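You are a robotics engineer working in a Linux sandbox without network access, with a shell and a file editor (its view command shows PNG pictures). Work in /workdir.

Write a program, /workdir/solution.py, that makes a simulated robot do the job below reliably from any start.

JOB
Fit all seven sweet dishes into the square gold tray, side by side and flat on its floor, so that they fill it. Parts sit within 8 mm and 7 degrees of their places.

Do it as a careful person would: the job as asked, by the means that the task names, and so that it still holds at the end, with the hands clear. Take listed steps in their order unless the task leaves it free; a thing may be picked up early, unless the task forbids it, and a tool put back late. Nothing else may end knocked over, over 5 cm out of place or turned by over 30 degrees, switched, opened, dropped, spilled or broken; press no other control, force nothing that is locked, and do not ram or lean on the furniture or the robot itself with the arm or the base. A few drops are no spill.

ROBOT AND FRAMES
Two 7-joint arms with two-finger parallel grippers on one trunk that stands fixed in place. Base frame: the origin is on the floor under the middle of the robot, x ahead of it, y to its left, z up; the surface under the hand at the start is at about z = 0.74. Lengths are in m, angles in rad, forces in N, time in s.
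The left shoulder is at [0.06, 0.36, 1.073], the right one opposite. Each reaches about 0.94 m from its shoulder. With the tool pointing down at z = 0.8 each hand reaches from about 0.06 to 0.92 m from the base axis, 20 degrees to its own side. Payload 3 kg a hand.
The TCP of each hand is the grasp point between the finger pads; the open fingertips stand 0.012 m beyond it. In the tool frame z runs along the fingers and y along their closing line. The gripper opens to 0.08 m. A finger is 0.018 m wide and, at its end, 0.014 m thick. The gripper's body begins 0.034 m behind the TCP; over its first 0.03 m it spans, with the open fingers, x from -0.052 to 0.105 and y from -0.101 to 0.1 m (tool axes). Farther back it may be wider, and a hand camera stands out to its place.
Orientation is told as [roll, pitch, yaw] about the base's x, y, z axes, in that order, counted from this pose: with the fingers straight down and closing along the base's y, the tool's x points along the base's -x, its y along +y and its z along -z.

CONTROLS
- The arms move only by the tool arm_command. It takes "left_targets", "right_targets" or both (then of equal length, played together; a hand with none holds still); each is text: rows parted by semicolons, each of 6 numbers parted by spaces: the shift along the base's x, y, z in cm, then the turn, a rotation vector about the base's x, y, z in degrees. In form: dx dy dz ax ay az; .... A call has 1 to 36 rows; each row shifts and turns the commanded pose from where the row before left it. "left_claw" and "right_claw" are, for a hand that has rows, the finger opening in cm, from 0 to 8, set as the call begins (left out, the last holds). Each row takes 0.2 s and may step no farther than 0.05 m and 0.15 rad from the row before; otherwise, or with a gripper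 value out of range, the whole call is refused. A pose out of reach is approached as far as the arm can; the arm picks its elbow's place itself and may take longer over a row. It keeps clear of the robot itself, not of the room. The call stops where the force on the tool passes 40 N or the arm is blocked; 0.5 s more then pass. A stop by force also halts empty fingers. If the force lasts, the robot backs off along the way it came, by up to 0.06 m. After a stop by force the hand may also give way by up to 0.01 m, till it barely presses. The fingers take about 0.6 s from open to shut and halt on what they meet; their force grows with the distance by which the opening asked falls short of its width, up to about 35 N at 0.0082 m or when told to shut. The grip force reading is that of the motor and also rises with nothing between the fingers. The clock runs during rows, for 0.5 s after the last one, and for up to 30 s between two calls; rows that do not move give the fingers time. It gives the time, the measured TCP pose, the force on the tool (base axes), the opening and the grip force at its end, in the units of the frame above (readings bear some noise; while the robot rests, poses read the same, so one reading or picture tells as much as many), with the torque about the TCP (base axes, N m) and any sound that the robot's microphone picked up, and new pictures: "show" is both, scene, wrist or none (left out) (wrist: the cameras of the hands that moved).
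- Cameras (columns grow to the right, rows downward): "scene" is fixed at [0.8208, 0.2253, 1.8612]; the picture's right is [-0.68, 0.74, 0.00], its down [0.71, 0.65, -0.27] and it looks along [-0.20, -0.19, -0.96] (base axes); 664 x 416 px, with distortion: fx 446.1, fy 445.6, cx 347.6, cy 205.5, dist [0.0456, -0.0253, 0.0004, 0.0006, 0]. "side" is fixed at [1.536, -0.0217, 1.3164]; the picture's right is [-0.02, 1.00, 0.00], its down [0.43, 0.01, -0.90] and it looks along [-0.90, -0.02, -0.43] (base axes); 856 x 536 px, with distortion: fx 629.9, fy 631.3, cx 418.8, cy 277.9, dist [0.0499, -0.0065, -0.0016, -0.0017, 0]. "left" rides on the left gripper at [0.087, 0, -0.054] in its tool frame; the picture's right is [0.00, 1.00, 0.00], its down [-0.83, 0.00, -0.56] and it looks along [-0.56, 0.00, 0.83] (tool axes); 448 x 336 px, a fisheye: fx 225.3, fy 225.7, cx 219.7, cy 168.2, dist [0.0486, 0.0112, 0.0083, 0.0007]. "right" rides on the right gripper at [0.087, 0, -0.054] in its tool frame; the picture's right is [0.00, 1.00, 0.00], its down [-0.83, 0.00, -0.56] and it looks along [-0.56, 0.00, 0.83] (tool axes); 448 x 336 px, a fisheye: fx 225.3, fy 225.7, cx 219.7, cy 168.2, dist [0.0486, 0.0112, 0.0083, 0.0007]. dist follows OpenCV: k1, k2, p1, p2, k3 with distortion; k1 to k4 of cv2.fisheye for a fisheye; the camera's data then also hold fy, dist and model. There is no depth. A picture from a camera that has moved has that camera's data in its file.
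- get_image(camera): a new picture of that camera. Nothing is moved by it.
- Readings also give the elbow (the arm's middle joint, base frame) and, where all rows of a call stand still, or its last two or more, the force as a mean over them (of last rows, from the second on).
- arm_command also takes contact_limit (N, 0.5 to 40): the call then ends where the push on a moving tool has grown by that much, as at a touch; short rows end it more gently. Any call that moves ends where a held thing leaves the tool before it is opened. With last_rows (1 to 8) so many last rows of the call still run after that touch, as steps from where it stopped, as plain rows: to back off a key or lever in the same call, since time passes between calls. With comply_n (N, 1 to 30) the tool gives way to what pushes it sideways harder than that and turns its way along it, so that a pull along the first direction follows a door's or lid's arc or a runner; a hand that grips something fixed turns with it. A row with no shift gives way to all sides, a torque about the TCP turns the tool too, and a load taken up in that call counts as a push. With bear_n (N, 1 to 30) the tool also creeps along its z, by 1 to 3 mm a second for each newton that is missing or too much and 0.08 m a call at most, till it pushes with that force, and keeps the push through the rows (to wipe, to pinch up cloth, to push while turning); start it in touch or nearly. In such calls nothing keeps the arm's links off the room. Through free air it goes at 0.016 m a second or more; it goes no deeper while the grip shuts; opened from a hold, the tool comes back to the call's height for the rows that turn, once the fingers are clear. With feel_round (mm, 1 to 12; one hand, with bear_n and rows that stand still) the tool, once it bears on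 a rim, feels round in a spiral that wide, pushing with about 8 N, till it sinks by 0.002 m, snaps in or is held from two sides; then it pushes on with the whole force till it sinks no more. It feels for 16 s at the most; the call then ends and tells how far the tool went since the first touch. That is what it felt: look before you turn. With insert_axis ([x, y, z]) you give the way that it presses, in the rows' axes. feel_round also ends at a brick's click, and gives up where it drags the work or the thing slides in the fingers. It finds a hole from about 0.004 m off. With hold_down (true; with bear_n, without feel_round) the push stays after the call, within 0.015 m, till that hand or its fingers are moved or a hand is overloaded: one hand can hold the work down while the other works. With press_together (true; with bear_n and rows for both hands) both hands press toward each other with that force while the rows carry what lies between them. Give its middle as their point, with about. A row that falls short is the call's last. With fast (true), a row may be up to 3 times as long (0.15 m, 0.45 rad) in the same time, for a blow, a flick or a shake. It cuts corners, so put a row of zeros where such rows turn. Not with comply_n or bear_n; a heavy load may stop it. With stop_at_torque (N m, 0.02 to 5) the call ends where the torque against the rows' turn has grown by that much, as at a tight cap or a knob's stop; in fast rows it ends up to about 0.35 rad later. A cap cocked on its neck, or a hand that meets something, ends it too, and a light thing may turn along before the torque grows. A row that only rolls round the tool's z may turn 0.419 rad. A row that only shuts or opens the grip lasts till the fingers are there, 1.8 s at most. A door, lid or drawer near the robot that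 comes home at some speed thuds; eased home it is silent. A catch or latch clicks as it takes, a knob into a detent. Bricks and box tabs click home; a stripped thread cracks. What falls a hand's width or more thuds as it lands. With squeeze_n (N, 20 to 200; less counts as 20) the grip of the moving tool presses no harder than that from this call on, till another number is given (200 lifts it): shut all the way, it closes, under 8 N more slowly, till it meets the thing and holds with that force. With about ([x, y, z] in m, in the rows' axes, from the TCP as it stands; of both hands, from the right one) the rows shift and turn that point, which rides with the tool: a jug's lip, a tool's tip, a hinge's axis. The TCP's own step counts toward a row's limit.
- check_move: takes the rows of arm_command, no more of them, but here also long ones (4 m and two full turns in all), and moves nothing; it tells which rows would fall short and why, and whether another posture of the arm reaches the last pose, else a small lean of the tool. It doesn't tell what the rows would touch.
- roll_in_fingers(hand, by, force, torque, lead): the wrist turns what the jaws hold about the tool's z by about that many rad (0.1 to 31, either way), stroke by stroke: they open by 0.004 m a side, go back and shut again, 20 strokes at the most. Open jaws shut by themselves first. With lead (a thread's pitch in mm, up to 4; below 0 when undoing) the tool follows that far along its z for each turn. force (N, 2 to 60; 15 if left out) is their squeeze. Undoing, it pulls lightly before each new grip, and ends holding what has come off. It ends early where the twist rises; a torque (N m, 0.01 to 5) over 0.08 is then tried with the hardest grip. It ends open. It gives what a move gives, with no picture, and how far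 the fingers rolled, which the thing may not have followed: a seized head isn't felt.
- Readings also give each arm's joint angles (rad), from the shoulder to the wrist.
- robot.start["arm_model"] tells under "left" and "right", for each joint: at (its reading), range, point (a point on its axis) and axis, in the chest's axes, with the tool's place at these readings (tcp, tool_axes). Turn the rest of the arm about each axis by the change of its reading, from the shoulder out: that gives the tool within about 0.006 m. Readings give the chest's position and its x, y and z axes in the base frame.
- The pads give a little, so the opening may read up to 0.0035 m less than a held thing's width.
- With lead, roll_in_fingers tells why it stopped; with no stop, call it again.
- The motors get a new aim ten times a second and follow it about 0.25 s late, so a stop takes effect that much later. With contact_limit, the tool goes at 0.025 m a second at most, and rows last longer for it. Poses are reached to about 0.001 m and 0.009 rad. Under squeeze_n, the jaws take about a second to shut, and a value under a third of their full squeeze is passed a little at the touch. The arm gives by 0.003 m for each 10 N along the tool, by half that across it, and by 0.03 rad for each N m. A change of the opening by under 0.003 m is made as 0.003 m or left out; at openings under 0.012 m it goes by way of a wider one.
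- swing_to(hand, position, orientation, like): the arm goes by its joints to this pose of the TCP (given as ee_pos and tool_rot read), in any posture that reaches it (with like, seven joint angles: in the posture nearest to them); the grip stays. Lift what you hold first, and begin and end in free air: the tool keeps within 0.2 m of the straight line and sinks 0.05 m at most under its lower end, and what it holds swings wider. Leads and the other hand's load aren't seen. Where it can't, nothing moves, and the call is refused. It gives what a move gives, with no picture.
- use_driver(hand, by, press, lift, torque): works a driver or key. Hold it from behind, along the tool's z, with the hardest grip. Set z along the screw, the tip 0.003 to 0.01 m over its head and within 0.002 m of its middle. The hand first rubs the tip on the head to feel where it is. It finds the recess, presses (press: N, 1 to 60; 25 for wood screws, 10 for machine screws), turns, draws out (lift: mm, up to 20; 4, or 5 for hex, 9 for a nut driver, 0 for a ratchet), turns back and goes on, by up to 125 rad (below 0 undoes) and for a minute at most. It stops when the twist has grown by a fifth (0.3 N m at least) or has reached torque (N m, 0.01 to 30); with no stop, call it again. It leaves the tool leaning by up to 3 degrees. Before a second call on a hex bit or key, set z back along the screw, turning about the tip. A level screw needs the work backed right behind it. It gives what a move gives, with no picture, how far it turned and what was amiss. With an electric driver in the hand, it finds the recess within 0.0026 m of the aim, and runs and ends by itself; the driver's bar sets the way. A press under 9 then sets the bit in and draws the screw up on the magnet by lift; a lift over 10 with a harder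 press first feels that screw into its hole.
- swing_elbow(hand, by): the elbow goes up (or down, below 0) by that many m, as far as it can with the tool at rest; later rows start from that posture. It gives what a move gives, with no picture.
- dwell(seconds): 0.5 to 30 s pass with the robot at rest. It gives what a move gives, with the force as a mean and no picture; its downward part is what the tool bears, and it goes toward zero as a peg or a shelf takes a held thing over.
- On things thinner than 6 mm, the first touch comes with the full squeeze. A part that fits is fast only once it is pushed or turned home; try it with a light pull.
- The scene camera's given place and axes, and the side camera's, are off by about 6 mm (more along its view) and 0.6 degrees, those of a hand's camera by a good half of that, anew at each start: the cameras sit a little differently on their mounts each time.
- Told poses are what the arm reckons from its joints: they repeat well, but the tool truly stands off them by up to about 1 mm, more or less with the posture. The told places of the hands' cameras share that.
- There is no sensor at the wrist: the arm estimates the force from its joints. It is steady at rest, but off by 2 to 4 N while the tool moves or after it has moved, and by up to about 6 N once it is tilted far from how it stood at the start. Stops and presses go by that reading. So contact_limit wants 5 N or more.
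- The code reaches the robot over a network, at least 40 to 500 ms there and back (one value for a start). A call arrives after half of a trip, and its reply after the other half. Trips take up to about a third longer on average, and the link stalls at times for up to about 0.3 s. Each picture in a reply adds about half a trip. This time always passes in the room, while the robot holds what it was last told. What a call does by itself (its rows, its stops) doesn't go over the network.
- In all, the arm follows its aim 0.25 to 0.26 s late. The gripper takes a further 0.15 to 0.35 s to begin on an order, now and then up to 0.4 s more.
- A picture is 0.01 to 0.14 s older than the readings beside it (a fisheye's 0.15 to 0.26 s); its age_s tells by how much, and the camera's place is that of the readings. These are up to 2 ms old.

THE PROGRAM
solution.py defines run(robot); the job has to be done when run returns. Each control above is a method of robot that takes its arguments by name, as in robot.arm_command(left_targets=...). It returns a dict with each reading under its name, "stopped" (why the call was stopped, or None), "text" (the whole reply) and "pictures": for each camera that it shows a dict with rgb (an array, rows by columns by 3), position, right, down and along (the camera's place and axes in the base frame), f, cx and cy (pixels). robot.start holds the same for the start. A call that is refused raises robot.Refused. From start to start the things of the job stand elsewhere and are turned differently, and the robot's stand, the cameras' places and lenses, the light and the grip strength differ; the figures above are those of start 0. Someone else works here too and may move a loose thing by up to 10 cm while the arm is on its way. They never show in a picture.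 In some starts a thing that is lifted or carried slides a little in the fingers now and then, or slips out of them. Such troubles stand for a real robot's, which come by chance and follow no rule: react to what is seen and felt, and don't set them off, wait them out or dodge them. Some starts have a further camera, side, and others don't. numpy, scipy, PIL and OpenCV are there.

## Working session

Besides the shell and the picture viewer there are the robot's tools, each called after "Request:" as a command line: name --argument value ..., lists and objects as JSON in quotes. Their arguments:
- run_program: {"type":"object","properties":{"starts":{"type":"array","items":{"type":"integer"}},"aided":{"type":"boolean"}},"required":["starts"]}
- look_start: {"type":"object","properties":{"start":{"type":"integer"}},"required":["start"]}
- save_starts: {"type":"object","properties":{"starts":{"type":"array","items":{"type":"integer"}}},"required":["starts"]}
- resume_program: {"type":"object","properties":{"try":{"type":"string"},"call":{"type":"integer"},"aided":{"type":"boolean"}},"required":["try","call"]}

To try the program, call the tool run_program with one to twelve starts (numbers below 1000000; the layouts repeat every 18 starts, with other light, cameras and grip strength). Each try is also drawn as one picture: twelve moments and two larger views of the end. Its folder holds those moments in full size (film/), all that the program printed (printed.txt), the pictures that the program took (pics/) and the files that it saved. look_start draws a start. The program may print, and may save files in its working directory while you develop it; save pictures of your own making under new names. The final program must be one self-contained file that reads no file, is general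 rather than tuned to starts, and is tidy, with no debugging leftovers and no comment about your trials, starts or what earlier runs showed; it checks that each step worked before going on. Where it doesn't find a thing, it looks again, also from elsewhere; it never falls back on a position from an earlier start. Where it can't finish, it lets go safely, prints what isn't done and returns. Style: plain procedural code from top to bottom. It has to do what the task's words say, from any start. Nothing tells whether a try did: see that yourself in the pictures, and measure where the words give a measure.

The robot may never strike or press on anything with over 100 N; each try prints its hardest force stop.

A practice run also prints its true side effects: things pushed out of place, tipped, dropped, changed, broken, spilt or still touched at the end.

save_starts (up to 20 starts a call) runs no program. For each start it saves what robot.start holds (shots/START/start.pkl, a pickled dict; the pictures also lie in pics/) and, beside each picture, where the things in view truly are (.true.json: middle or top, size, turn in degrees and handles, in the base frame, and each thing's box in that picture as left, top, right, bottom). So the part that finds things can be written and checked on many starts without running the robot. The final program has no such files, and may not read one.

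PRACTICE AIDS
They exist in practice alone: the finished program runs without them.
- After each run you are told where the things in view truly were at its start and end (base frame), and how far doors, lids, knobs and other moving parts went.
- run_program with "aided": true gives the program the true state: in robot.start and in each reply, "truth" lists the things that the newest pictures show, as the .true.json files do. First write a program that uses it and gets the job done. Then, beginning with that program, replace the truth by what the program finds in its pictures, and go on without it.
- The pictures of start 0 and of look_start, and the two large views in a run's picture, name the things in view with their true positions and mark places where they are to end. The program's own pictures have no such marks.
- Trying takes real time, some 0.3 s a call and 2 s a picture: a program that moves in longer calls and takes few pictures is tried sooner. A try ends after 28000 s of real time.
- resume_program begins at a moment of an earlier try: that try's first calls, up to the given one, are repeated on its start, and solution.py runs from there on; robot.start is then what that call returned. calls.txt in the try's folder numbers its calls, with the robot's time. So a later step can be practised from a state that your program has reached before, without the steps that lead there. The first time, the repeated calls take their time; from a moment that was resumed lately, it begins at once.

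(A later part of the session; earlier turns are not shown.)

Request:
run_program --starts '[1,4,5,7,8,9,10,11,13,14,15,16]' --aided true

```text
start 1: the program ran to its end; ended at 409 s after 241 calls; force stops 0; side effects: none; picture: runs/013_start1/film.png
truly, at the start (base frame, m): gold sweet tray middle [0.596, 0.002, 0.751], turned 94.0 degrees; large teal dish middle [0.542, 0.205, 0.767], turned 2.0 degrees; large teal dish middle [0.541, -0.227, 0.767], turned 2.0 degrees; cream dish middle [0.577, -0.404, 0.767], turned 142.0 degrees; slanted blue dish middle [0.832, -0.296, 0.767], turned -18.0 degrees; small pink dish middle [0.737, 0.268, 0.767], turned 60.0 degrees; square yellow dish middle [0.623, 0.463, 0.767], turned 145.0 degrees; small pink dish middle [0.552, 0.337, 0.767], turned 40.0 degrees
truly, at the end (base frame, m): gold sweet tray middle [0.596, 0.002, 0.751], turned 94.0 degrees; large teal dish middle [0.594, 0.059, 0.775], turned -177.0 degrees; large teal dish middle [0.538, 0.0, 0.775], turned -86.0 degrees; cream dish middle [0.685, -0.076, 0.775], turned -132.0 degrees; slanted blue dish middle [0.574, -0.084, 0.775], turned 3.0 degrees; small pink dish middle [0.596, -0.028, 0.775], turned 3.0 degrees; square yellow dish middle [0.651, 0.004, 0.775], turned 48.0 degrees; small pink dish middle [0.678, 0.061, 0.775], turned 94.0 degrees
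  move left t 103.0 FAILED err [-0.5  0.5 -0.2] 0.35 deg at [0.5436, 0.1887, 0.8653] F [-1.3, 0.3, -1.0] w 0.0 ['stopped in row 4 (left hand): the held thing left the too
The large dish slipped out of the fingers.
put_down 0.2s large
search 1.7s large True (0.5434 0.1863 0.7395 yaw 0.8 tilt 0.0) sup 0.99
  move right t 196.8 FAILED err [-0.3  0.1 -0. ] 0.17 deg at [0.5848, -0.3934, 0.8655] F [-0.2, 0.8, -0.6] w 0.0 ['stopped in row 5 (right hand): the held thing left the 
The medium dish slipped out of the fingers.
put_down 0.1s medium
search 1.4s medium True (0.5869 -0.3937 0.7395 yaw 137.7 tilt 0.0) sup 0.99
  move left t 285.4 FAILED err [-0.5  0.4 -0. ] 0.22 deg at [0.6242, 0.4644, 0.8655] F [-0.3, 0.1, -1.8] w 0.0 ['stopped in row 4 (left hand): the held thing left the too
The square dish slipped out of the fingers.
put_down 0.2s square
search 1.6s square True (0.6286 0.4608 0.7395 yaw 59.2 tilt 0.0) sup 0.80
Done: all seven dishes lie flat in the tray, side by side.
CPU 39 s elbow (-0.3622, 220.6)

start 4: the program ran to its end; ended at 411 s after 199 calls; force stops 0; side effects: none; picture: runs/013_start4/film.png
truly, at the start (base frame, m): gold sweet tray middle [0.606, -0.074, 0.751], turned -90.0 degrees; large teal dish middle [0.557, 0.131, 0.767], turned 4.0 degrees; large teal dish middle [0.586, -0.274, 0.767], turned -179.0 degrees; cream dish middle [0.471, -0.429, 0.767], turned 64.0 degrees; slanted blue dish middle [0.855, -0.305, 0.767], turned 70.0 degrees; small pink dish middle [0.714, 0.258, 0.767], turned 82.0 degrees; square yellow dish middle [0.723, 0.4, 0.767], turned -102.0 degrees; small pink dish middle [0.54, 0.335, 0.767], turned 134.0 degrees
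truly, at the end (base frame, m): gold sweet tray middle [0.606, -0.074, 0.751], turned -90.0 degrees; large teal dish middle [0.607, -0.017, 0.775], turned 179.0 degrees; large teal dish middle [0.547, -0.073, 0.775], turned -90.0 degrees; cream dish middle [0.688, -0.158, 0.775], turned -135.0 degrees; slanted blue dish middle [0.577, -0.158, 0.775], turned 179.0 degrees; small pink dish middle [0.602, -0.104, 0.775], turned -1.0 degrees; square yellow dish middle [0.659, -0.077, 0.775], turned -135.0 degrees; small pink dish middle [0.69, -0.021, 0.775], turned 90.0 degrees
  move right t 264.8 FAILED err [ 0.5 -0.1  2.2] 0.21 deg at [0.5773, -0.1584, 0.7954] F [1.2, 0.8, 0.6] w 0.0157 ["stopped in row 18 (right hand): the force on the tool 
Done: all seven dishes lie flat in the tray, side by side.
CPU 37 s elbow (-0.394, 203.7)

start 5: the program ran to its end; ended at 396 s after 213 calls; force stops 0; side effects: none; picture: runs/013_start5/film.png
truly, at the start (base frame, m): gold sweet tray middle [0.516, 0.107, 0.751], turned 11.0 degrees; large teal dish middle [0.654, 0.329, 0.767], turned -9.0 degrees; large teal dish middle [0.677, -0.128, 0.767], turned 173.0 degrees; cream dish middle [0.461, -0.301, 0.767], turned -111.0 degrees; slanted blue dish middle [0.638, -0.238, 0.767], turned 2.0 degrees; small pink dish middle [0.739, 0.487, 0.767], turned 73.0 degrees; square yellow dish middle [0.579, 0.55, 0.767], turned 90.0 degrees; small pink dish middle [0.465, 0.495, 0.767], turned 55.0 degrees
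truly, at the end (base frame, m): gold sweet tray middle [0.516, 0.107, 0.751], turned 11.0 degrees; large teal dish middle [0.505, 0.164, 0.775], turned -169.0 degrees; large teal dish middle [0.459, 0.096, 0.775], turned -79.0 degrees; cream dish middle [0.612, 0.042, 0.775], turned -124.0 degrees; slanted blue dish middle [0.505, 0.019, 0.775], turned 11.0 degrees; small pink dish middle [0.588, 0.179, 0.775], turned 101.0 degrees; square yellow dish middle [0.569, 0.118, 0.775], turned -34.0 degrees; small pink dish middle [0.521, 0.077, 0.775], turned 11.0 degrees
  check: left hand would fall short: row 3, 4, 5, 6 (row 3: the arm would meet the other arm; short by 0.127 m and 0.297 rad; another posture of the arm reaches the last 
  look 46 put_down left t 330.8
put_down 1.5s small
Done: all seven dishes lie flat in the tray, side by side.
CPU 37 s elbow (-0.352, 27.2)

start 7: the program ran to its end; ended at 337 s after 210 calls; force stops 0; side effects: none; picture: runs/013_start7/film.png
truly, at the start (base frame, m): gold sweet tray middle [0.678, 0.056, 0.751], turned -101.0 degrees; large teal dish middle [0.643, 0.305, 0.767], turned 7.0 degrees; large teal dish middle [0.751, -0.174, 0.767], turned 177.0 degrees; cream dish middle [0.582, -0.359, 0.767], turned 74.0 degrees; slanted blue dish middle [0.811, -0.325, 0.767], turned -117.0 degrees; small pink dish middle [0.641, 0.452, 0.767], turned 35.0 degrees; square yellow dish middle [0.511, 0.53, 0.767], turned 69.0 degrees; small pink dish middle [0.366, 0.261, 0.767], turned 103.0 degrees
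truly, at the end (base frame, m): gold sweet tray middle [0.678, 0.056, 0.751], turned -101.0 degrees; large teal dish middle [0.689, 0.112, 0.775], turned 168.0 degrees; large teal dish middle [0.622, 0.068, 0.775], turned -101.0 degrees; cream dish middle [0.743, -0.041, 0.775], turned -146.0 degrees; slanted blue dish middle [0.635, -0.021, 0.775], turned -11.0 degrees; small pink dish middle [0.772, 0.094, 0.775], turned 79.0 degrees; square yellow dish middle [0.732, 0.047, 0.775], turned -57.0 degrees; small pink dish middle [0.672, 0.028, 0.775], turned -11.0 degrees
The large dish is no longer seen where it was.
search 1.5s large True (0.5786 0.2643 0.7381 yaw 7.3 tilt 0.0) sup 0.96
Done: all seven dishes lie flat in the tray, side by side.
CPU 34 s elbow (-0.3521, 24.1)

start 8: the program ran to its end; ended at 312 s after 199 calls; force stops 0; side effects: none; picture: runs/013_start8/film.png
truly, at the start (base frame, m): gold sweet tray middle [0.639, -0.004, 0.751], turned -85.0 degrees; large teal dish middle [0.617, 0.211, 0.767], turned -4.0 degrees; large teal dish middle [0.595, -0.21, 0.767], turned 175.0 degrees; cream dish middle [0.449, -0.423, 0.767], turned -119.0 degrees; slanted blue dish middle [0.806, -0.402, 0.767], turned -49.0 degrees; small pink dish middle [0.822, 0.182, 0.767], turned 91.0 degrees; square yellow dish middle [0.522, 0.474, 0.767], turned 123.0 degrees; small pink dish middle [0.442, 0.189, 0.767], turned 118.0 degrees
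truly, at the end (base frame, m): gold sweet tray middle [0.639, -0.004, 0.751], turned -85.0 degrees; large teal dish middle [0.633, 0.052, 0.775], turned -175.0 degrees; large teal dish middle [0.581, -0.01, 0.775], turned -85.0 degrees; cream dish middle [0.727, -0.079, 0.775], turned -130.0 degrees; slanted blue dish middle [0.617, -0.091, 0.775], turned 5.0 degrees; small pink dish middle [0.64, -0.035, 0.775], turned 5.0 degrees; square yellow dish middle [0.693, 0.001, 0.775], turned 50.0 degrees; small pink dish middle [0.718, 0.058, 0.775], turned 95.0 degrees
    grip small 0.90 n 61 starts 1 d [-1.3 -0.2  1.7] [ 0.2 -0.2 -0. ] SLID
Done: all seven dishes lie flat in the tray, side by side.
CPU 33 s elbow (-0.3911, 154.9)

start 9: the program ran to its end; ended at 362 s after 225 calls; force stops 0; side effects: none; picture: runs/013_start9/film.png
truly, at the start (base frame, m): gold sweet tray middle [0.536, 0.054, 0.751], turned 82.0 degrees; large teal dish middle [0.638, 0.304, 0.767], turned -2.0 degrees; large teal dish middle [0.504, -0.193, 0.767], turned -157.0 degrees; cream dish middle [0.569, -0.377, 0.767], turned 132.0 degrees; slanted blue dish middle [0.772, -0.401, 0.767], turned 178.0 degrees; small pink dish middle [0.747, 0.45, 0.767], turned -9.0 degrees; square yellow dish middle [0.612, 0.452, 0.767], turned 32.0 degrees; small pink dish middle [0.415, 0.465, 0.767], turned 47.0 degrees
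truly, at the end (base frame, m): gold sweet tray middle [0.536, 0.054, 0.751], turned 82.0 degrees; large teal dish middle [0.543, 0.112, 0.775], turned 172.0 degrees; large teal dish middle [0.479, 0.063, 0.775], turned -98.0 degrees; cream dish middle [0.605, -0.039, 0.775], turned -143.0 degrees; slanted blue dish middle [0.496, -0.024, 0.775], turned -8.0 degrees; small pink dish middle [0.531, 0.026, 0.775], turned -8.0 degrees; square yellow dish middle [0.591, 0.047, 0.775], turned 37.0 degrees; small pink dish middle [0.628, 0.099, 0.775], turned 82.0 degrees
  move left t 255.5 FAILED err [0.4 0.2 0.1] 0.17 deg at [0.4209, 0.4603, 0.8662] F [1.7, 0.0, -0.1] w 0.0 ['stopped in row 4 (left hand): the held thing left the tool; t
The small dish slipped out of the fingers.
put_down 0.1s small
search 1.5s small True (0.4162 0.4776 0.7401 yaw 57.4 tilt 0.0) sup 1.00
The small dish is no longer seen where it was.
search 1.5s small True (0.4663 0.5248 0.7401 yaw 59.1 tilt 0.0) sup 0.99
    grip small 0.87 n 58 starts 1 d [-0.6  0.2  1.5] [-0.2 -0.   0. ] SLID
Done: all seven dishes lie flat in the tray, side by side.
CPU 41 s elbow (-0.3539, 154.1)

start 10: the program ran to its end; ended at 322 s after 197 calls; force stops 0; side effects: none; picture: runs/013_start10/film.png
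truly, at the start (base frame, m): gold sweet tray middle [0.591, -0.061, 0.751], turned -176.0 degrees; large teal dish middle [0.573, 0.146, 0.767], turned -6.0 degrees; large teal dish middle [0.546, -0.289, 0.767], turned 173.0 degrees; cream dish middle [0.446, -0.464, 0.767], turned -165.0 degrees; slanted blue dish middle [0.717, -0.482, 0.767], turned -121.0 degrees; small pink dish middle [0.716, 0.22, 0.767], turned 87.0 degrees; square yellow dish middle [0.677, 0.431, 0.767], turned 145.0 degrees; small pink dish middle [0.554, 0.305, 0.767], turned -41.0 degrees; sweet set carton middle [0.9, 0.37, 0.79], turned -87.0 degrees
truly, at the end (base frame, m): gold sweet tray middle [0.591, -0.061, 0.751], turned -176.0 degrees; large teal dish middle [0.587, -0.003, 0.775], turned -176.0 degrees; large teal dish middle [0.533, -0.064, 0.775], turned -86.0 degrees; cream dish middle [0.679, -0.137, 0.775], turned -131.0 degrees; slanted blue dish middle [0.569, -0.145, 0.775], turned -176.0 degrees; small pink dish middle [0.672, 0.002, 0.775], turned 94.0 degrees; square yellow dish middle [0.646, -0.055, 0.775], turned 49.0 degrees; small pink dish middle [0.593, -0.089, 0.775], turned 4.0 degrees
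    grip slanted 1.00 n 85 starts 63 d [ 1.   1.  -0.6] [-0.8 -1.9 -0.1] SLID
    grip slanted 1.00 n 85 starts 1 d [-0.5  0.2  0. ] [-0.1  1.5 -0. ] SLID
Done: all seven dishes lie flat in the tray, side by side.
CPU 35 s elbow (-0.4029, 158.3)

start 11: the program ran to its end; ended at 334 s after 212 calls; force stops 0; side effects: none; picture: runs/013_start11/film.png
truly, at the start (base frame, m): gold sweet tray middle [0.653, -0.014, 0.751], turned -85.0 degrees; large teal dish middle [0.627, 0.206, 0.767], turned 9.0 degrees; large teal dish middle [0.704, -0.231, 0.767], turned 5.0 degrees; cream dish middle [0.514, -0.398, 0.767], turned 168.0 degrees; slanted blue dish middle [0.716, -0.403, 0.767], turned 40.0 degrees; small pink dish middle [0.855, 0.199, 0.767], turned 76.0 degrees; square yellow dish middle [0.744, 0.429, 0.767], turned 151.0 degrees; small pink dish middle [0.601, 0.343, 0.767], turned 8.0 degrees
truly, at the end (base frame, m): gold sweet tray middle [0.653, -0.014, 0.751], turned -85.0 degrees; large teal dish middle [0.649, 0.043, 0.775], turned -176.0 degrees; large teal dish middle [0.596, -0.019, 0.775], turned -85.0 degrees; cream dish middle [0.742, -0.09, 0.775], turned -131.0 degrees; slanted blue dish middle [0.633, -0.099, 0.775], turned 4.0 degrees; small pink dish middle [0.655, -0.043, 0.775], turned 5.0 degrees; square yellow dish middle [0.709, -0.009, 0.775], turned 139.0 degrees; small pink dish middle [0.734, 0.049, 0.775], turned 94.0 degrees
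  move right t 127.7 FAILED err [-0.2 -0.3 -0.7] 0.09 deg at [0.7049, -0.2483, 0.8648] F [0.8, 0.3, 0.1] w 0.0 ['stopped in row 4 (right hand): the held thing left the to
The large dish slipped out of the fingers.
put_down 0.1s large
search 1.5s large True (0.7014 -0.2493 0.7395 yaw 5.3 tilt 0.0) sup 0.99
Done: all seven dishes lie flat in the tray, side by side.
CPU 35 s elbow (-0.3669, 177.6)

start 13: the program ran to its end; ended at 321 s after 209 calls; force stops 0; side effects: none; picture: runs/013_start13/film.png
truly, at the start (base frame, m): gold sweet tray middle [0.666, -0.023, 0.751], turned -90.0 degrees; large teal dish middle [0.52, 0.18, 0.767], turned -9.0 degrees; large teal dish middle [0.541, -0.281, 0.767], turned 172.0 degrees; cream dish middle [0.637, -0.45, 0.767], turned -139.0 degrees; slanted blue dish middle [0.843, -0.246, 0.767], turned -100.0 degrees; small pink dish middle [0.75, 0.239, 0.767], turned 74.0 degrees; square yellow dish middle [0.69, 0.416, 0.767], turned -92.0 degrees; small pink dish middle [0.52, 0.352, 0.767], turned 114.0 degrees
truly, at the end (base frame, m): gold sweet tray middle [0.666, -0.023, 0.751], turned -90.0 degrees; large teal dish middle [0.666, 0.035, 0.775], turned 180.0 degrees; large teal dish middle [0.609, -0.021, 0.775], turned -90.0 degrees; cream dish middle [0.747, -0.106, 0.775], turned -136.0 degrees; slanted blue dish middle [0.638, -0.107, 0.775], turned 0.0 degrees; small pink dish middle [0.666, -0.051, 0.775], turned 0.0 degrees; square yellow dish middle [0.721, -0.022, 0.775], turned 134.0 degrees; small pink dish middle [0.752, 0.034, 0.775], turned 90.0 degrees
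The large dish is no longer seen where it was.
search 1.7s large True (0.5897 -0.2893 0.7393 yaw 171.6 tilt 0.0) sup 1.00
Done: all seven dishes lie flat in the tray, side by side.
CPU 37 s elbow (-0.372, 164.6)

start 14: the program ran to its end; ended at 352 s after 214 calls; force stops 0; side effects: none; picture: runs/013_start14/film.png
truly, at the start (base frame, m): gold sweet tray middle [0.658, -0.002, 0.751], turned -83.0 degrees; large teal dish middle [0.667, 0.228, 0.767], turned 0.0 degrees; large teal dish middle [0.673, -0.209, 0.767], turned 179.0 degrees; cream dish middle [0.359, -0.28, 0.767], turned 113.0 degrees; slanted blue dish middle [0.802, -0.366, 0.767], turned -150.0 degrees; small pink dish middle [0.756, 0.351, 0.767], turned 52.0 degrees; square yellow dish middle [0.507, 0.423, 0.767], turned 167.0 degrees; small pink dish middle [0.447, 0.159, 0.767], turned -37.0 degrees
truly, at the end (base frame, m): gold sweet tray middle [0.658, -0.002, 0.751], turned -83.0 degrees; large teal dish middle [0.649, 0.054, 0.775], turned -172.0 degrees; large teal dish middle [0.601, -0.009, 0.775], turned -82.0 degrees; cream dish middle [0.751, -0.073, 0.775], turned -127.0 degrees; slanted blue dish middle [0.641, -0.088, 0.775], turned -173.0 degrees; small pink dish middle [0.734, 0.066, 0.775], turned 97.0 degrees; square yellow dish middle [0.713, 0.006, 0.775], turned 53.0 degrees; small pink dish middle [0.662, -0.03, 0.775], turned 8.0 degrees
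  move right t 167.7 FAILED err [-0.6 -0.  -0.2] 0.10 deg at [0.3692, -0.2758, 0.8648] F [1.4, -0.3, -0.6] w 0.0 ['stopped in row 5 (right hand): the held thing left the 
The medium dish slipped out of the fingers.
put_down 0.1s medium
search 1.5s medium True (0.3682 -0.2730 0.7390 yaw 114.4 tilt 0.0) sup 0.95
Done: all seven dishes lie flat in the tray, side by side.
CPU 39 s elbow (-0.3511, 22.1)

start 15: the program ran to its end; ended at 317 s after 197 calls; force stops 0; side effects: none; picture: runs/013_start15/film.png
truly, at the start (base frame, m): gold sweet tray middle [0.653, -0.002, 0.751], turned 94.0 degrees; large teal dish middle [0.684, 0.221, 0.767], turned 16.0 degrees; large teal dish middle [0.644, -0.203, 0.767], turned 178.0 degrees; cream dish middle [0.408, -0.33, 0.767], turned 87.0 degrees; slanted blue dish middle [0.687, -0.376, 0.767], turned 71.0 degrees; small pink dish middle [0.618, 0.399, 0.767], turned -13.0 degrees; square yellow dish middle [0.47, 0.457, 0.767], turned -175.0 degrees; small pink dish middle [0.328, 0.291, 0.767], turned -149.0 degrees
truly, at the end (base frame, m): gold sweet tray middle [0.653, -0.002, 0.751], turned 94.0 degrees; large teal dish middle [0.709, 0.001, 0.775], turned 94.0 degrees; large teal dish middle [0.656, -0.059, 0.775], turned 3.0 degrees; cream dish middle [0.565, 0.076, 0.775], turned 49.0 degrees; slanted blue dish middle [0.676, 0.084, 0.775], turned -176.0 degrees; small pink dish middle [0.572, -0.063, 0.775], turned -86.0 degrees; square yellow dish middle [0.597, -0.005, 0.775], turned 49.0 degrees; small pink dish middle [0.651, 0.03, 0.775], turned -176.0 degrees
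    grip large 1.00 n 229 starts 1 d [0.1 0.4 1.7] [ 0.1 -2.   0. ] SLID
    grip small 0.98 n 64 starts 1 d [-0.7  0.1  0. ] [-0.2 -3.  -0. ] SLID
Done: all seven dishes lie flat in the tray, side by side.
CPU 34 s elbow (-0.3571, 153.1)

start 16: the program ran to its end; ended at 474 s after 253 calls; force stops 0; side effects: none; picture: runs/013_start16/film.png
truly, at the start (base frame, m): gold sweet tray middle [0.638, 0.044, 0.751], turned 99.0 degrees; large teal dish middle [0.623, 0.264, 0.767], turned 0.0 degrees; large teal dish middle [0.546, -0.205, 0.767], turned 154.0 degrees; cream dish middle [0.529, -0.434, 0.767], turned 178.0 degrees; slanted blue dish middle [0.769, -0.291, 0.767], turned -52.0 degrees; small pink dish middle [0.731, 0.438, 0.767], turned -125.0 degrees; square yellow dish middle [0.621, 0.479, 0.767], turned -170.0 degrees; small pink dish middle [0.372, 0.386, 0.767], turned -142.0 degrees
truly, at the end (base frame, m): gold sweet tray middle [0.638, 0.044, 0.751], turned 99.0 degrees; large teal dish middle [0.63, 0.1, 0.775], turned -172.0 degrees; large teal dish middle [0.581, 0.036, 0.775], turned -81.0 degrees; cream dish middle [0.733, -0.026, 0.775], turned -126.0 degrees; slanted blue dish middle [0.623, -0.043, 0.775], turned 9.0 degrees; small pink dish middle [0.714, 0.109, 0.775], turned 99.0 degrees; square yellow dish middle [0.693, 0.051, 0.775], turned 54.0 degrees; small pink dish middle [0.642, 0.013, 0.775], turned 8.0 degrees
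The large dish is no longer seen where it was.
search 1.8s large True (0.6365 0.3048 0.7372 yaw -2.8 tilt 0.0) sup 0.98
The tray is no longer seen where it was.
search 1.5s tray True (0.6378 0.0420 0.7372 yaw 8.6 tilt 0.0) sup 0.82
The square dish is no longer seen where it was.
search 1.8s square True (0.6219 0.4779 0.7372 yaw 9.7 tilt 0.0) sup 0.79
The square dish is no longer seen where it was.
search 1.1s square True (0.6219 0.4777 0.7372 yaw 9.7 tilt 0.0) sup 0.76
The square dish is no longer seen where it was.
search 1.7s square True (0.6218 0.4779 0.7372 yaw 9.8 tilt 0.0) sup 0.80
    grip square 0.94 n 113 starts 1 d [-2.9 -0.1 -0.4] [ 0.2 -0.3  0.2] SLID
    grip small 0.93 n 71 starts 63 d [ 2.4  0.  -1.5] [-0.4 -0.7  0.4] SLID
    grip small 0.86 n 64 starts 1 d [-0.1 -0.   0.2] [ 0.1  1.5 -0.1] SLID
Done: all seven dishes lie flat in the tray, side by side.
CPU 44 s elbow (-0.3789, 219.2)
```

```bash
cd /workdir; grep -h "^survey" runs/013_*/trace.txt runs/012_*/printed.txt | cut -c1-170; echo; sed -n 1,135p runs/013_start16/trace.txt | grep -v "^  move\|^  look" | cut -c1-150 | head -90
```

```text
survey 14.3s True table 0.7395 mounts {'left': [0.15, 0.87, 1.77, -0.11, 0.25, -0.37], 'right': [1.39, -3.22, -4.27, -0.46, -0.31, 0.21]} obstacles 242
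survey 14.7s True table 0.7417 mounts {'left': [0.38, -0.76, 3.52, 0.16, -0.0, 0.13], 'right': [3.97, 0.78, -3.92, 0.12, -0.4, -0.15]} obstacles 219
survey 14.3s True table 0.7395 mounts {'left': [3.6, 2.32, -4.36, -0.0, 0.34, -0.2], 'right': [-2.03, -0.52, -0.43, 0.13, 0.26, -0.07]} obstacles 253
survey 15.0s True table 0.7393 mounts {'left': [-0.0, -0.65, 9.45, -0.35, -0.33, -0.37], 'right': [2.57, 1.61, -2.12, -0.29, 0.25, -0.26]} obstacles 236
survey 14.6s True table 0.7390 mounts {'left': [1.5, 0.01, 6.87, -0.04, 0.06, 0.05], 'right': [-0.26, -0.14, 2.98, -0.29, 0.29, 0.11]} obstacles 143
survey 14.6s True table 0.7388 mounts {'left': [-0.63, 0.54, -2.9, -0.01, 0.17, -0.11], 'right': [4.11, -4.32, 3.04, 0.06, 0.29, -0.03]} obstacles 176
survey 15.0s True table 0.7372 mounts {'left': [-0.45, -0.25, 1.37, 0.11, 0.42, 0.12], 'right': [-2.51, 0.82, -5.38, -0.09, 0.09, -0.32]} obstacles 140
survey 14.8s True table 0.7407 mounts {'left': [-1.31, -1.12, -2.22, 0.12, -0.56, -0.13], 'right': [-1.07, 0.44, 8.41, -0.09, 0.06, 0.01]} obstacles 234
survey 15.5s True table 0.7413 mounts {'left': [-1.34, -1.06, 2.89, 0.11, -0.04, -0.22], 'right': [-1.24, -1.0, -1.11, -0.14, -0.38, 0.14]} obstacles 264
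survey 14.2s True table 0.7381 mounts {'left': [-0.68, -3.38, 4.9, -0.11, 0.1, -0.11], 'right': [-1.56, 0.35, -2.02, -0.4, 0.11, -0.06]} obstacles 224
survey 14.6s True table 0.7398 mounts {'left': [-3.86, 0.31, 6.37, 0.32, 0.29, -0.07], 'right': [1.8, 3.99, 5.57, -0.4, 0.12, 0.06]} obstacles 194
survey 14.1s True table 0.7401 mounts {'left': [2.43, 2.04, -3.39, 0.12, 0.16, -0.17], 'right': [2.78, -1.74, -1.67, -0.13, 0.19, -0.07]} obstacles 258
survey 8.5s True table 0.7391 mounts {'left': [1.41, 0.68, 0.52, 0.15, -0.44, 0.37], 'right': [-1.37, -0.03, 5.87, -0.24, -0.24, 0.2]} obstacles 221
survey 8.9s True table 0.7393 mounts {'left': [4.15, 1.18, -5.27, -0.41, -0.02, -0.18], 'right': [-3.95, 1.04, 1.43, -0.29, -0.17, -0.18]} obstacles 251

survey 15.0s True table 0.7372 mounts {'left': [-0.45, -0.25, 1.37, 0.11, 0.42, 0.12], 'right': [-2.51, 0.82, -5.38, -0.09, 0.09, -0.32]} obstacles 14
   tray (0.6382 0.0427 0.7372 yaw 8.8 tilt 0.0) like 0.98 sup 0.00
   large (0.6245 0.2458 0.7368 yaw -0.4 tilt 0.0) like 0.95 sup 0.93
   medium (0.5297 -0.4233 0.7373 yaw 177.7 tilt 0.0) like 0.87 sup 1.00
   slanted (0.7691 -0.2916 0.7374 yaw 128.2 tilt 0.0) like 0.85 sup 0.99
   square (0.6223 0.4780 0.7374 yaw 10.4 tilt 0.0) like 1.00 sup 0.83
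   large (0.5532 -0.1904 0.7372 yaw 154.0 tilt 0.0) like 0.92 sup 0.91
   small (0.7261 0.4413 0.7372 yaw -125.6 tilt 0.0) like 0.86 sup 0.90
   small (0.3677 0.3912 0.7373 yaw -142.1 tilt 0.0) like 0.78 sup 0.80
choose_slots 4.9s 
choose_grasp 0.1s large goals 1 {'cost': 0.52, 'hand': 'left', 'quarter': 0.0, 'pitch': 0.0, 'roll': 0.0}
    confirm large False 0.01 n 236 d [0. 0. 0.] 0.0
The large dish is no longer seen where it was.
bring 0.2s === large seated False lost True (0.6245 0.2458 0.7368 yaw -0.4 tilt 0.0)
search 1.8s large True (0.6365 0.3048 0.7372 yaw -2.8 tilt 0.0) sup 0.98
choose_grasp 0.1s large goals 1 {'cost': 0.51, 'hand': 'left', 'quarter': 0.0, 'pitch': 0.0, 'roll': 0.0}
    confirm large True 1.00 n 234 d [0.6 0.9 0. ] 0.2
    grip large 0.99 n 164 starts 1 d [ 0.1 -0.1 -0.9] [-0.  -0.3 -0. ] 
The tray is no longer seen where it was.
search 1.5s tray True (0.6378 0.0420 0.7372 yaw 8.6 tilt 0.0) sup 0.82
    grip large 0.99 n 164 starts 1 d [-0.1 -0.   0. ] [-0.1 -0.1 -0.1] 
    grip large 0.99 n 164 starts 1 d [-0.3 -0.1  0.3] [0.  0.2 0.1] 
    grip large 0.97 n 130 starts 1 d [0.4 0.1 0.3] [-0.2 -0.1 -0.1] 
stands 0.0s True [0.1 1.4]
    confirm large True 0.97 n 181 d [ 0.3 -0.3  0. ] -0.1
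bring 3.1s === large seated True lost False (0.6271 0.1152 0.7452 yaw -171.3 tilt 0.0)
choose_grasp 0.2s large goals 1 {'cost': 0.43, 'hand': 'right', 'quarter': 2.0, 'pitch': 0.0, 'roll': 0.0}
    confirm large True 1.00 n 233 d [0.4 0.4 0. ] -0.0
    grip large 0.97 n 180 starts 1 d [ 0.7 -0.2  0.4] [ 0.4 -0.3  0.4] 
    tray shift [-0.1  1.6]
    grip large 1.00 n 179 starts 1 d [ 0.1 -0.2  0.2] [ 0.2 -0.1 -0. ] 
    tray shift [0.4 0.9]
    grip large 1.00 n 137 starts 1 d [-0.2 -0.  -0.3] [ 0.   0.1 -0. ] 
stands 0.0s True [-0.   0.4]
    confirm large True 1.00 n 182 d [ 0.   0.1 -0. ] -0.1
bring 1.5s === large seated True lost False (0.5646 0.0347 0.7452 yaw -81.4 tilt 0.0)
choose_grasp 0.1s medium goals 1 {'cost': 1.88, 'hand': 'right', 'quarter': 1.0, 'pitch': 0.0, 'roll': 0.0}
    confirm medium True 0.93 n 176 d [-0.5  0.8  0. ] -0.0
    grip medium 0.99 n 135 starts 1 d [ 0.5 -0.2 -1.4] [0.3 0.  0.3] 
    tray shift [-0.7 -2. ]
    grip medium 0.99 n 136 starts 1 d [-0.1 -0.   0.6] [ 0.1 -0.1 -0. ] 
    grip medium 0.98 n 135 starts 1 d [-0.2  0.   0. ] [-0.  -0.1 -0. ] 
stands 0.0s True [1.  1.2]
    confirm medium True 0.89 n 135 d [ 0.5 -0.1  0. ] 0.4
bring 1.2s === medium seated True lost False (0.7237 -0.0190 0.7452 yaw -126.1 tilt 0.0)
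choose_grasp 0.1s slanted goals 1 {'cost': 0.37, 'hand': 'right', 'quarter': 3.0, 'pitch': 0.0, 'roll': 0.0}
    confirm slanted True 0.97 n 173 d [ 1.   0.8 -0. ] 0.2
    grip slanted 1.00 n 131 starts 1 d [-0.1 -0.5  0.3] [0.2 0.5 0.3] 
    tray shift [0.1 1.4]
    grip slanted 1.00 n 125 starts 1 d [ 0.2 -0.2  0.2] [-0.1 -0.2 -0. ] 
    grip slanted 1.00 n 120 starts 1 d [-0.5 -0.2  0.3] [ 0.  -0.2 -0.1] 
stands 0.0s True [-0.4 -0.2]
    confirm slanted True 1.00 n 139 d [ 0.3 -0.7 -0. ] 0.5
    confirm large None 0.51 n 51 d [0. 0. 0.] 0.0
bring 1.1s === slanted seated True lost False (0.6236 -0.0427 0.7452 yaw -170.9 tilt 0.0)
choose_grasp 0.2s square goals 1 {'cost': 1.18, 'hand': 'left', 'quarter': 1.0, 'pitch': 0.0, 'roll': 0.0}
    confirm square None 0.59 n 155 d [0. 0. 0.] -0.0
The square dish is no longer seen where it was.
bring 0.3s === square seated False lost True (0.6223 0.4780 0.7374 yaw 10.4 tilt 0.0)
search 1.8s square True (0.6219 0.4779 0.7372 yaw 9.7 tilt 0.0) sup 0.79
choose_grasp 0.2s square goals 1 {'cost': 1.15, 'hand': 'left', 'quarter': 1.0, 'pitch': 0.0, 'roll': 0.0}
    confirm square None 0.58 n 157 d [0. 0. 0.] -0.0
The square dish is no longer seen where it was.
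bring 0.3s === square seated False lost True (0.6219 0.4779 0.7372 yaw 9.7 tilt 0.0)
search 1.1s square True (0.6219 0.4777 0.7372 yaw 9.7 tilt 0.0) sup 0.76
choose_grasp 0.1s square goals 1 {'cost': 1.15, 'hand': 'left', 'quarter': 1.0, 'pitch': 0.0, 'roll': 0.0}
    confirm square None 0.60 n 155 d [0. 0. 0.] 0.0
The square dish is no longer seen where it was.
bring 0.2s === square seated False lost True (0.6219 0.4777 0.7372 yaw 9.7 tilt 0.0)
search 1.7s square True (0.6218 0.4779 0.7372 yaw 9.8 tilt 0.0) sup 0.80
choose_grasp 0.1s square goals 1 {'cost': 1.15, 'hand': 'left', 'quarter': 1.0, 'pitch': 0.0, 'roll': 0.0}
    confirm square True 0.62 n 155 d [-0.  -0.5 -0. ] 0.6
    grip square 0.94 n 113 starts 1 d [-2.9 -0.1 -0.4] [ 0.2 -0.3  0.2] SLID
    tray shift [ 0.6 -2.2]
    grip square 0.95 n 100 starts 1 d [-0.2  0.1  0.5] [-0.1  0.1 -0. ] 
    grip square 0.91 n 92 starts 1 d [ 0.3 -0.2 -0.2] [-0.  -0.5  0.2] 
stands 0.0s True [0.2 1. ]
    confirm square True 0.88 n 122 d [-0.   0.5  0. ] -0.1
bring 1.0s === square seated True lost False (0.6940 0.0497 0.7452 yaw -126.7 tilt 0.0)
```

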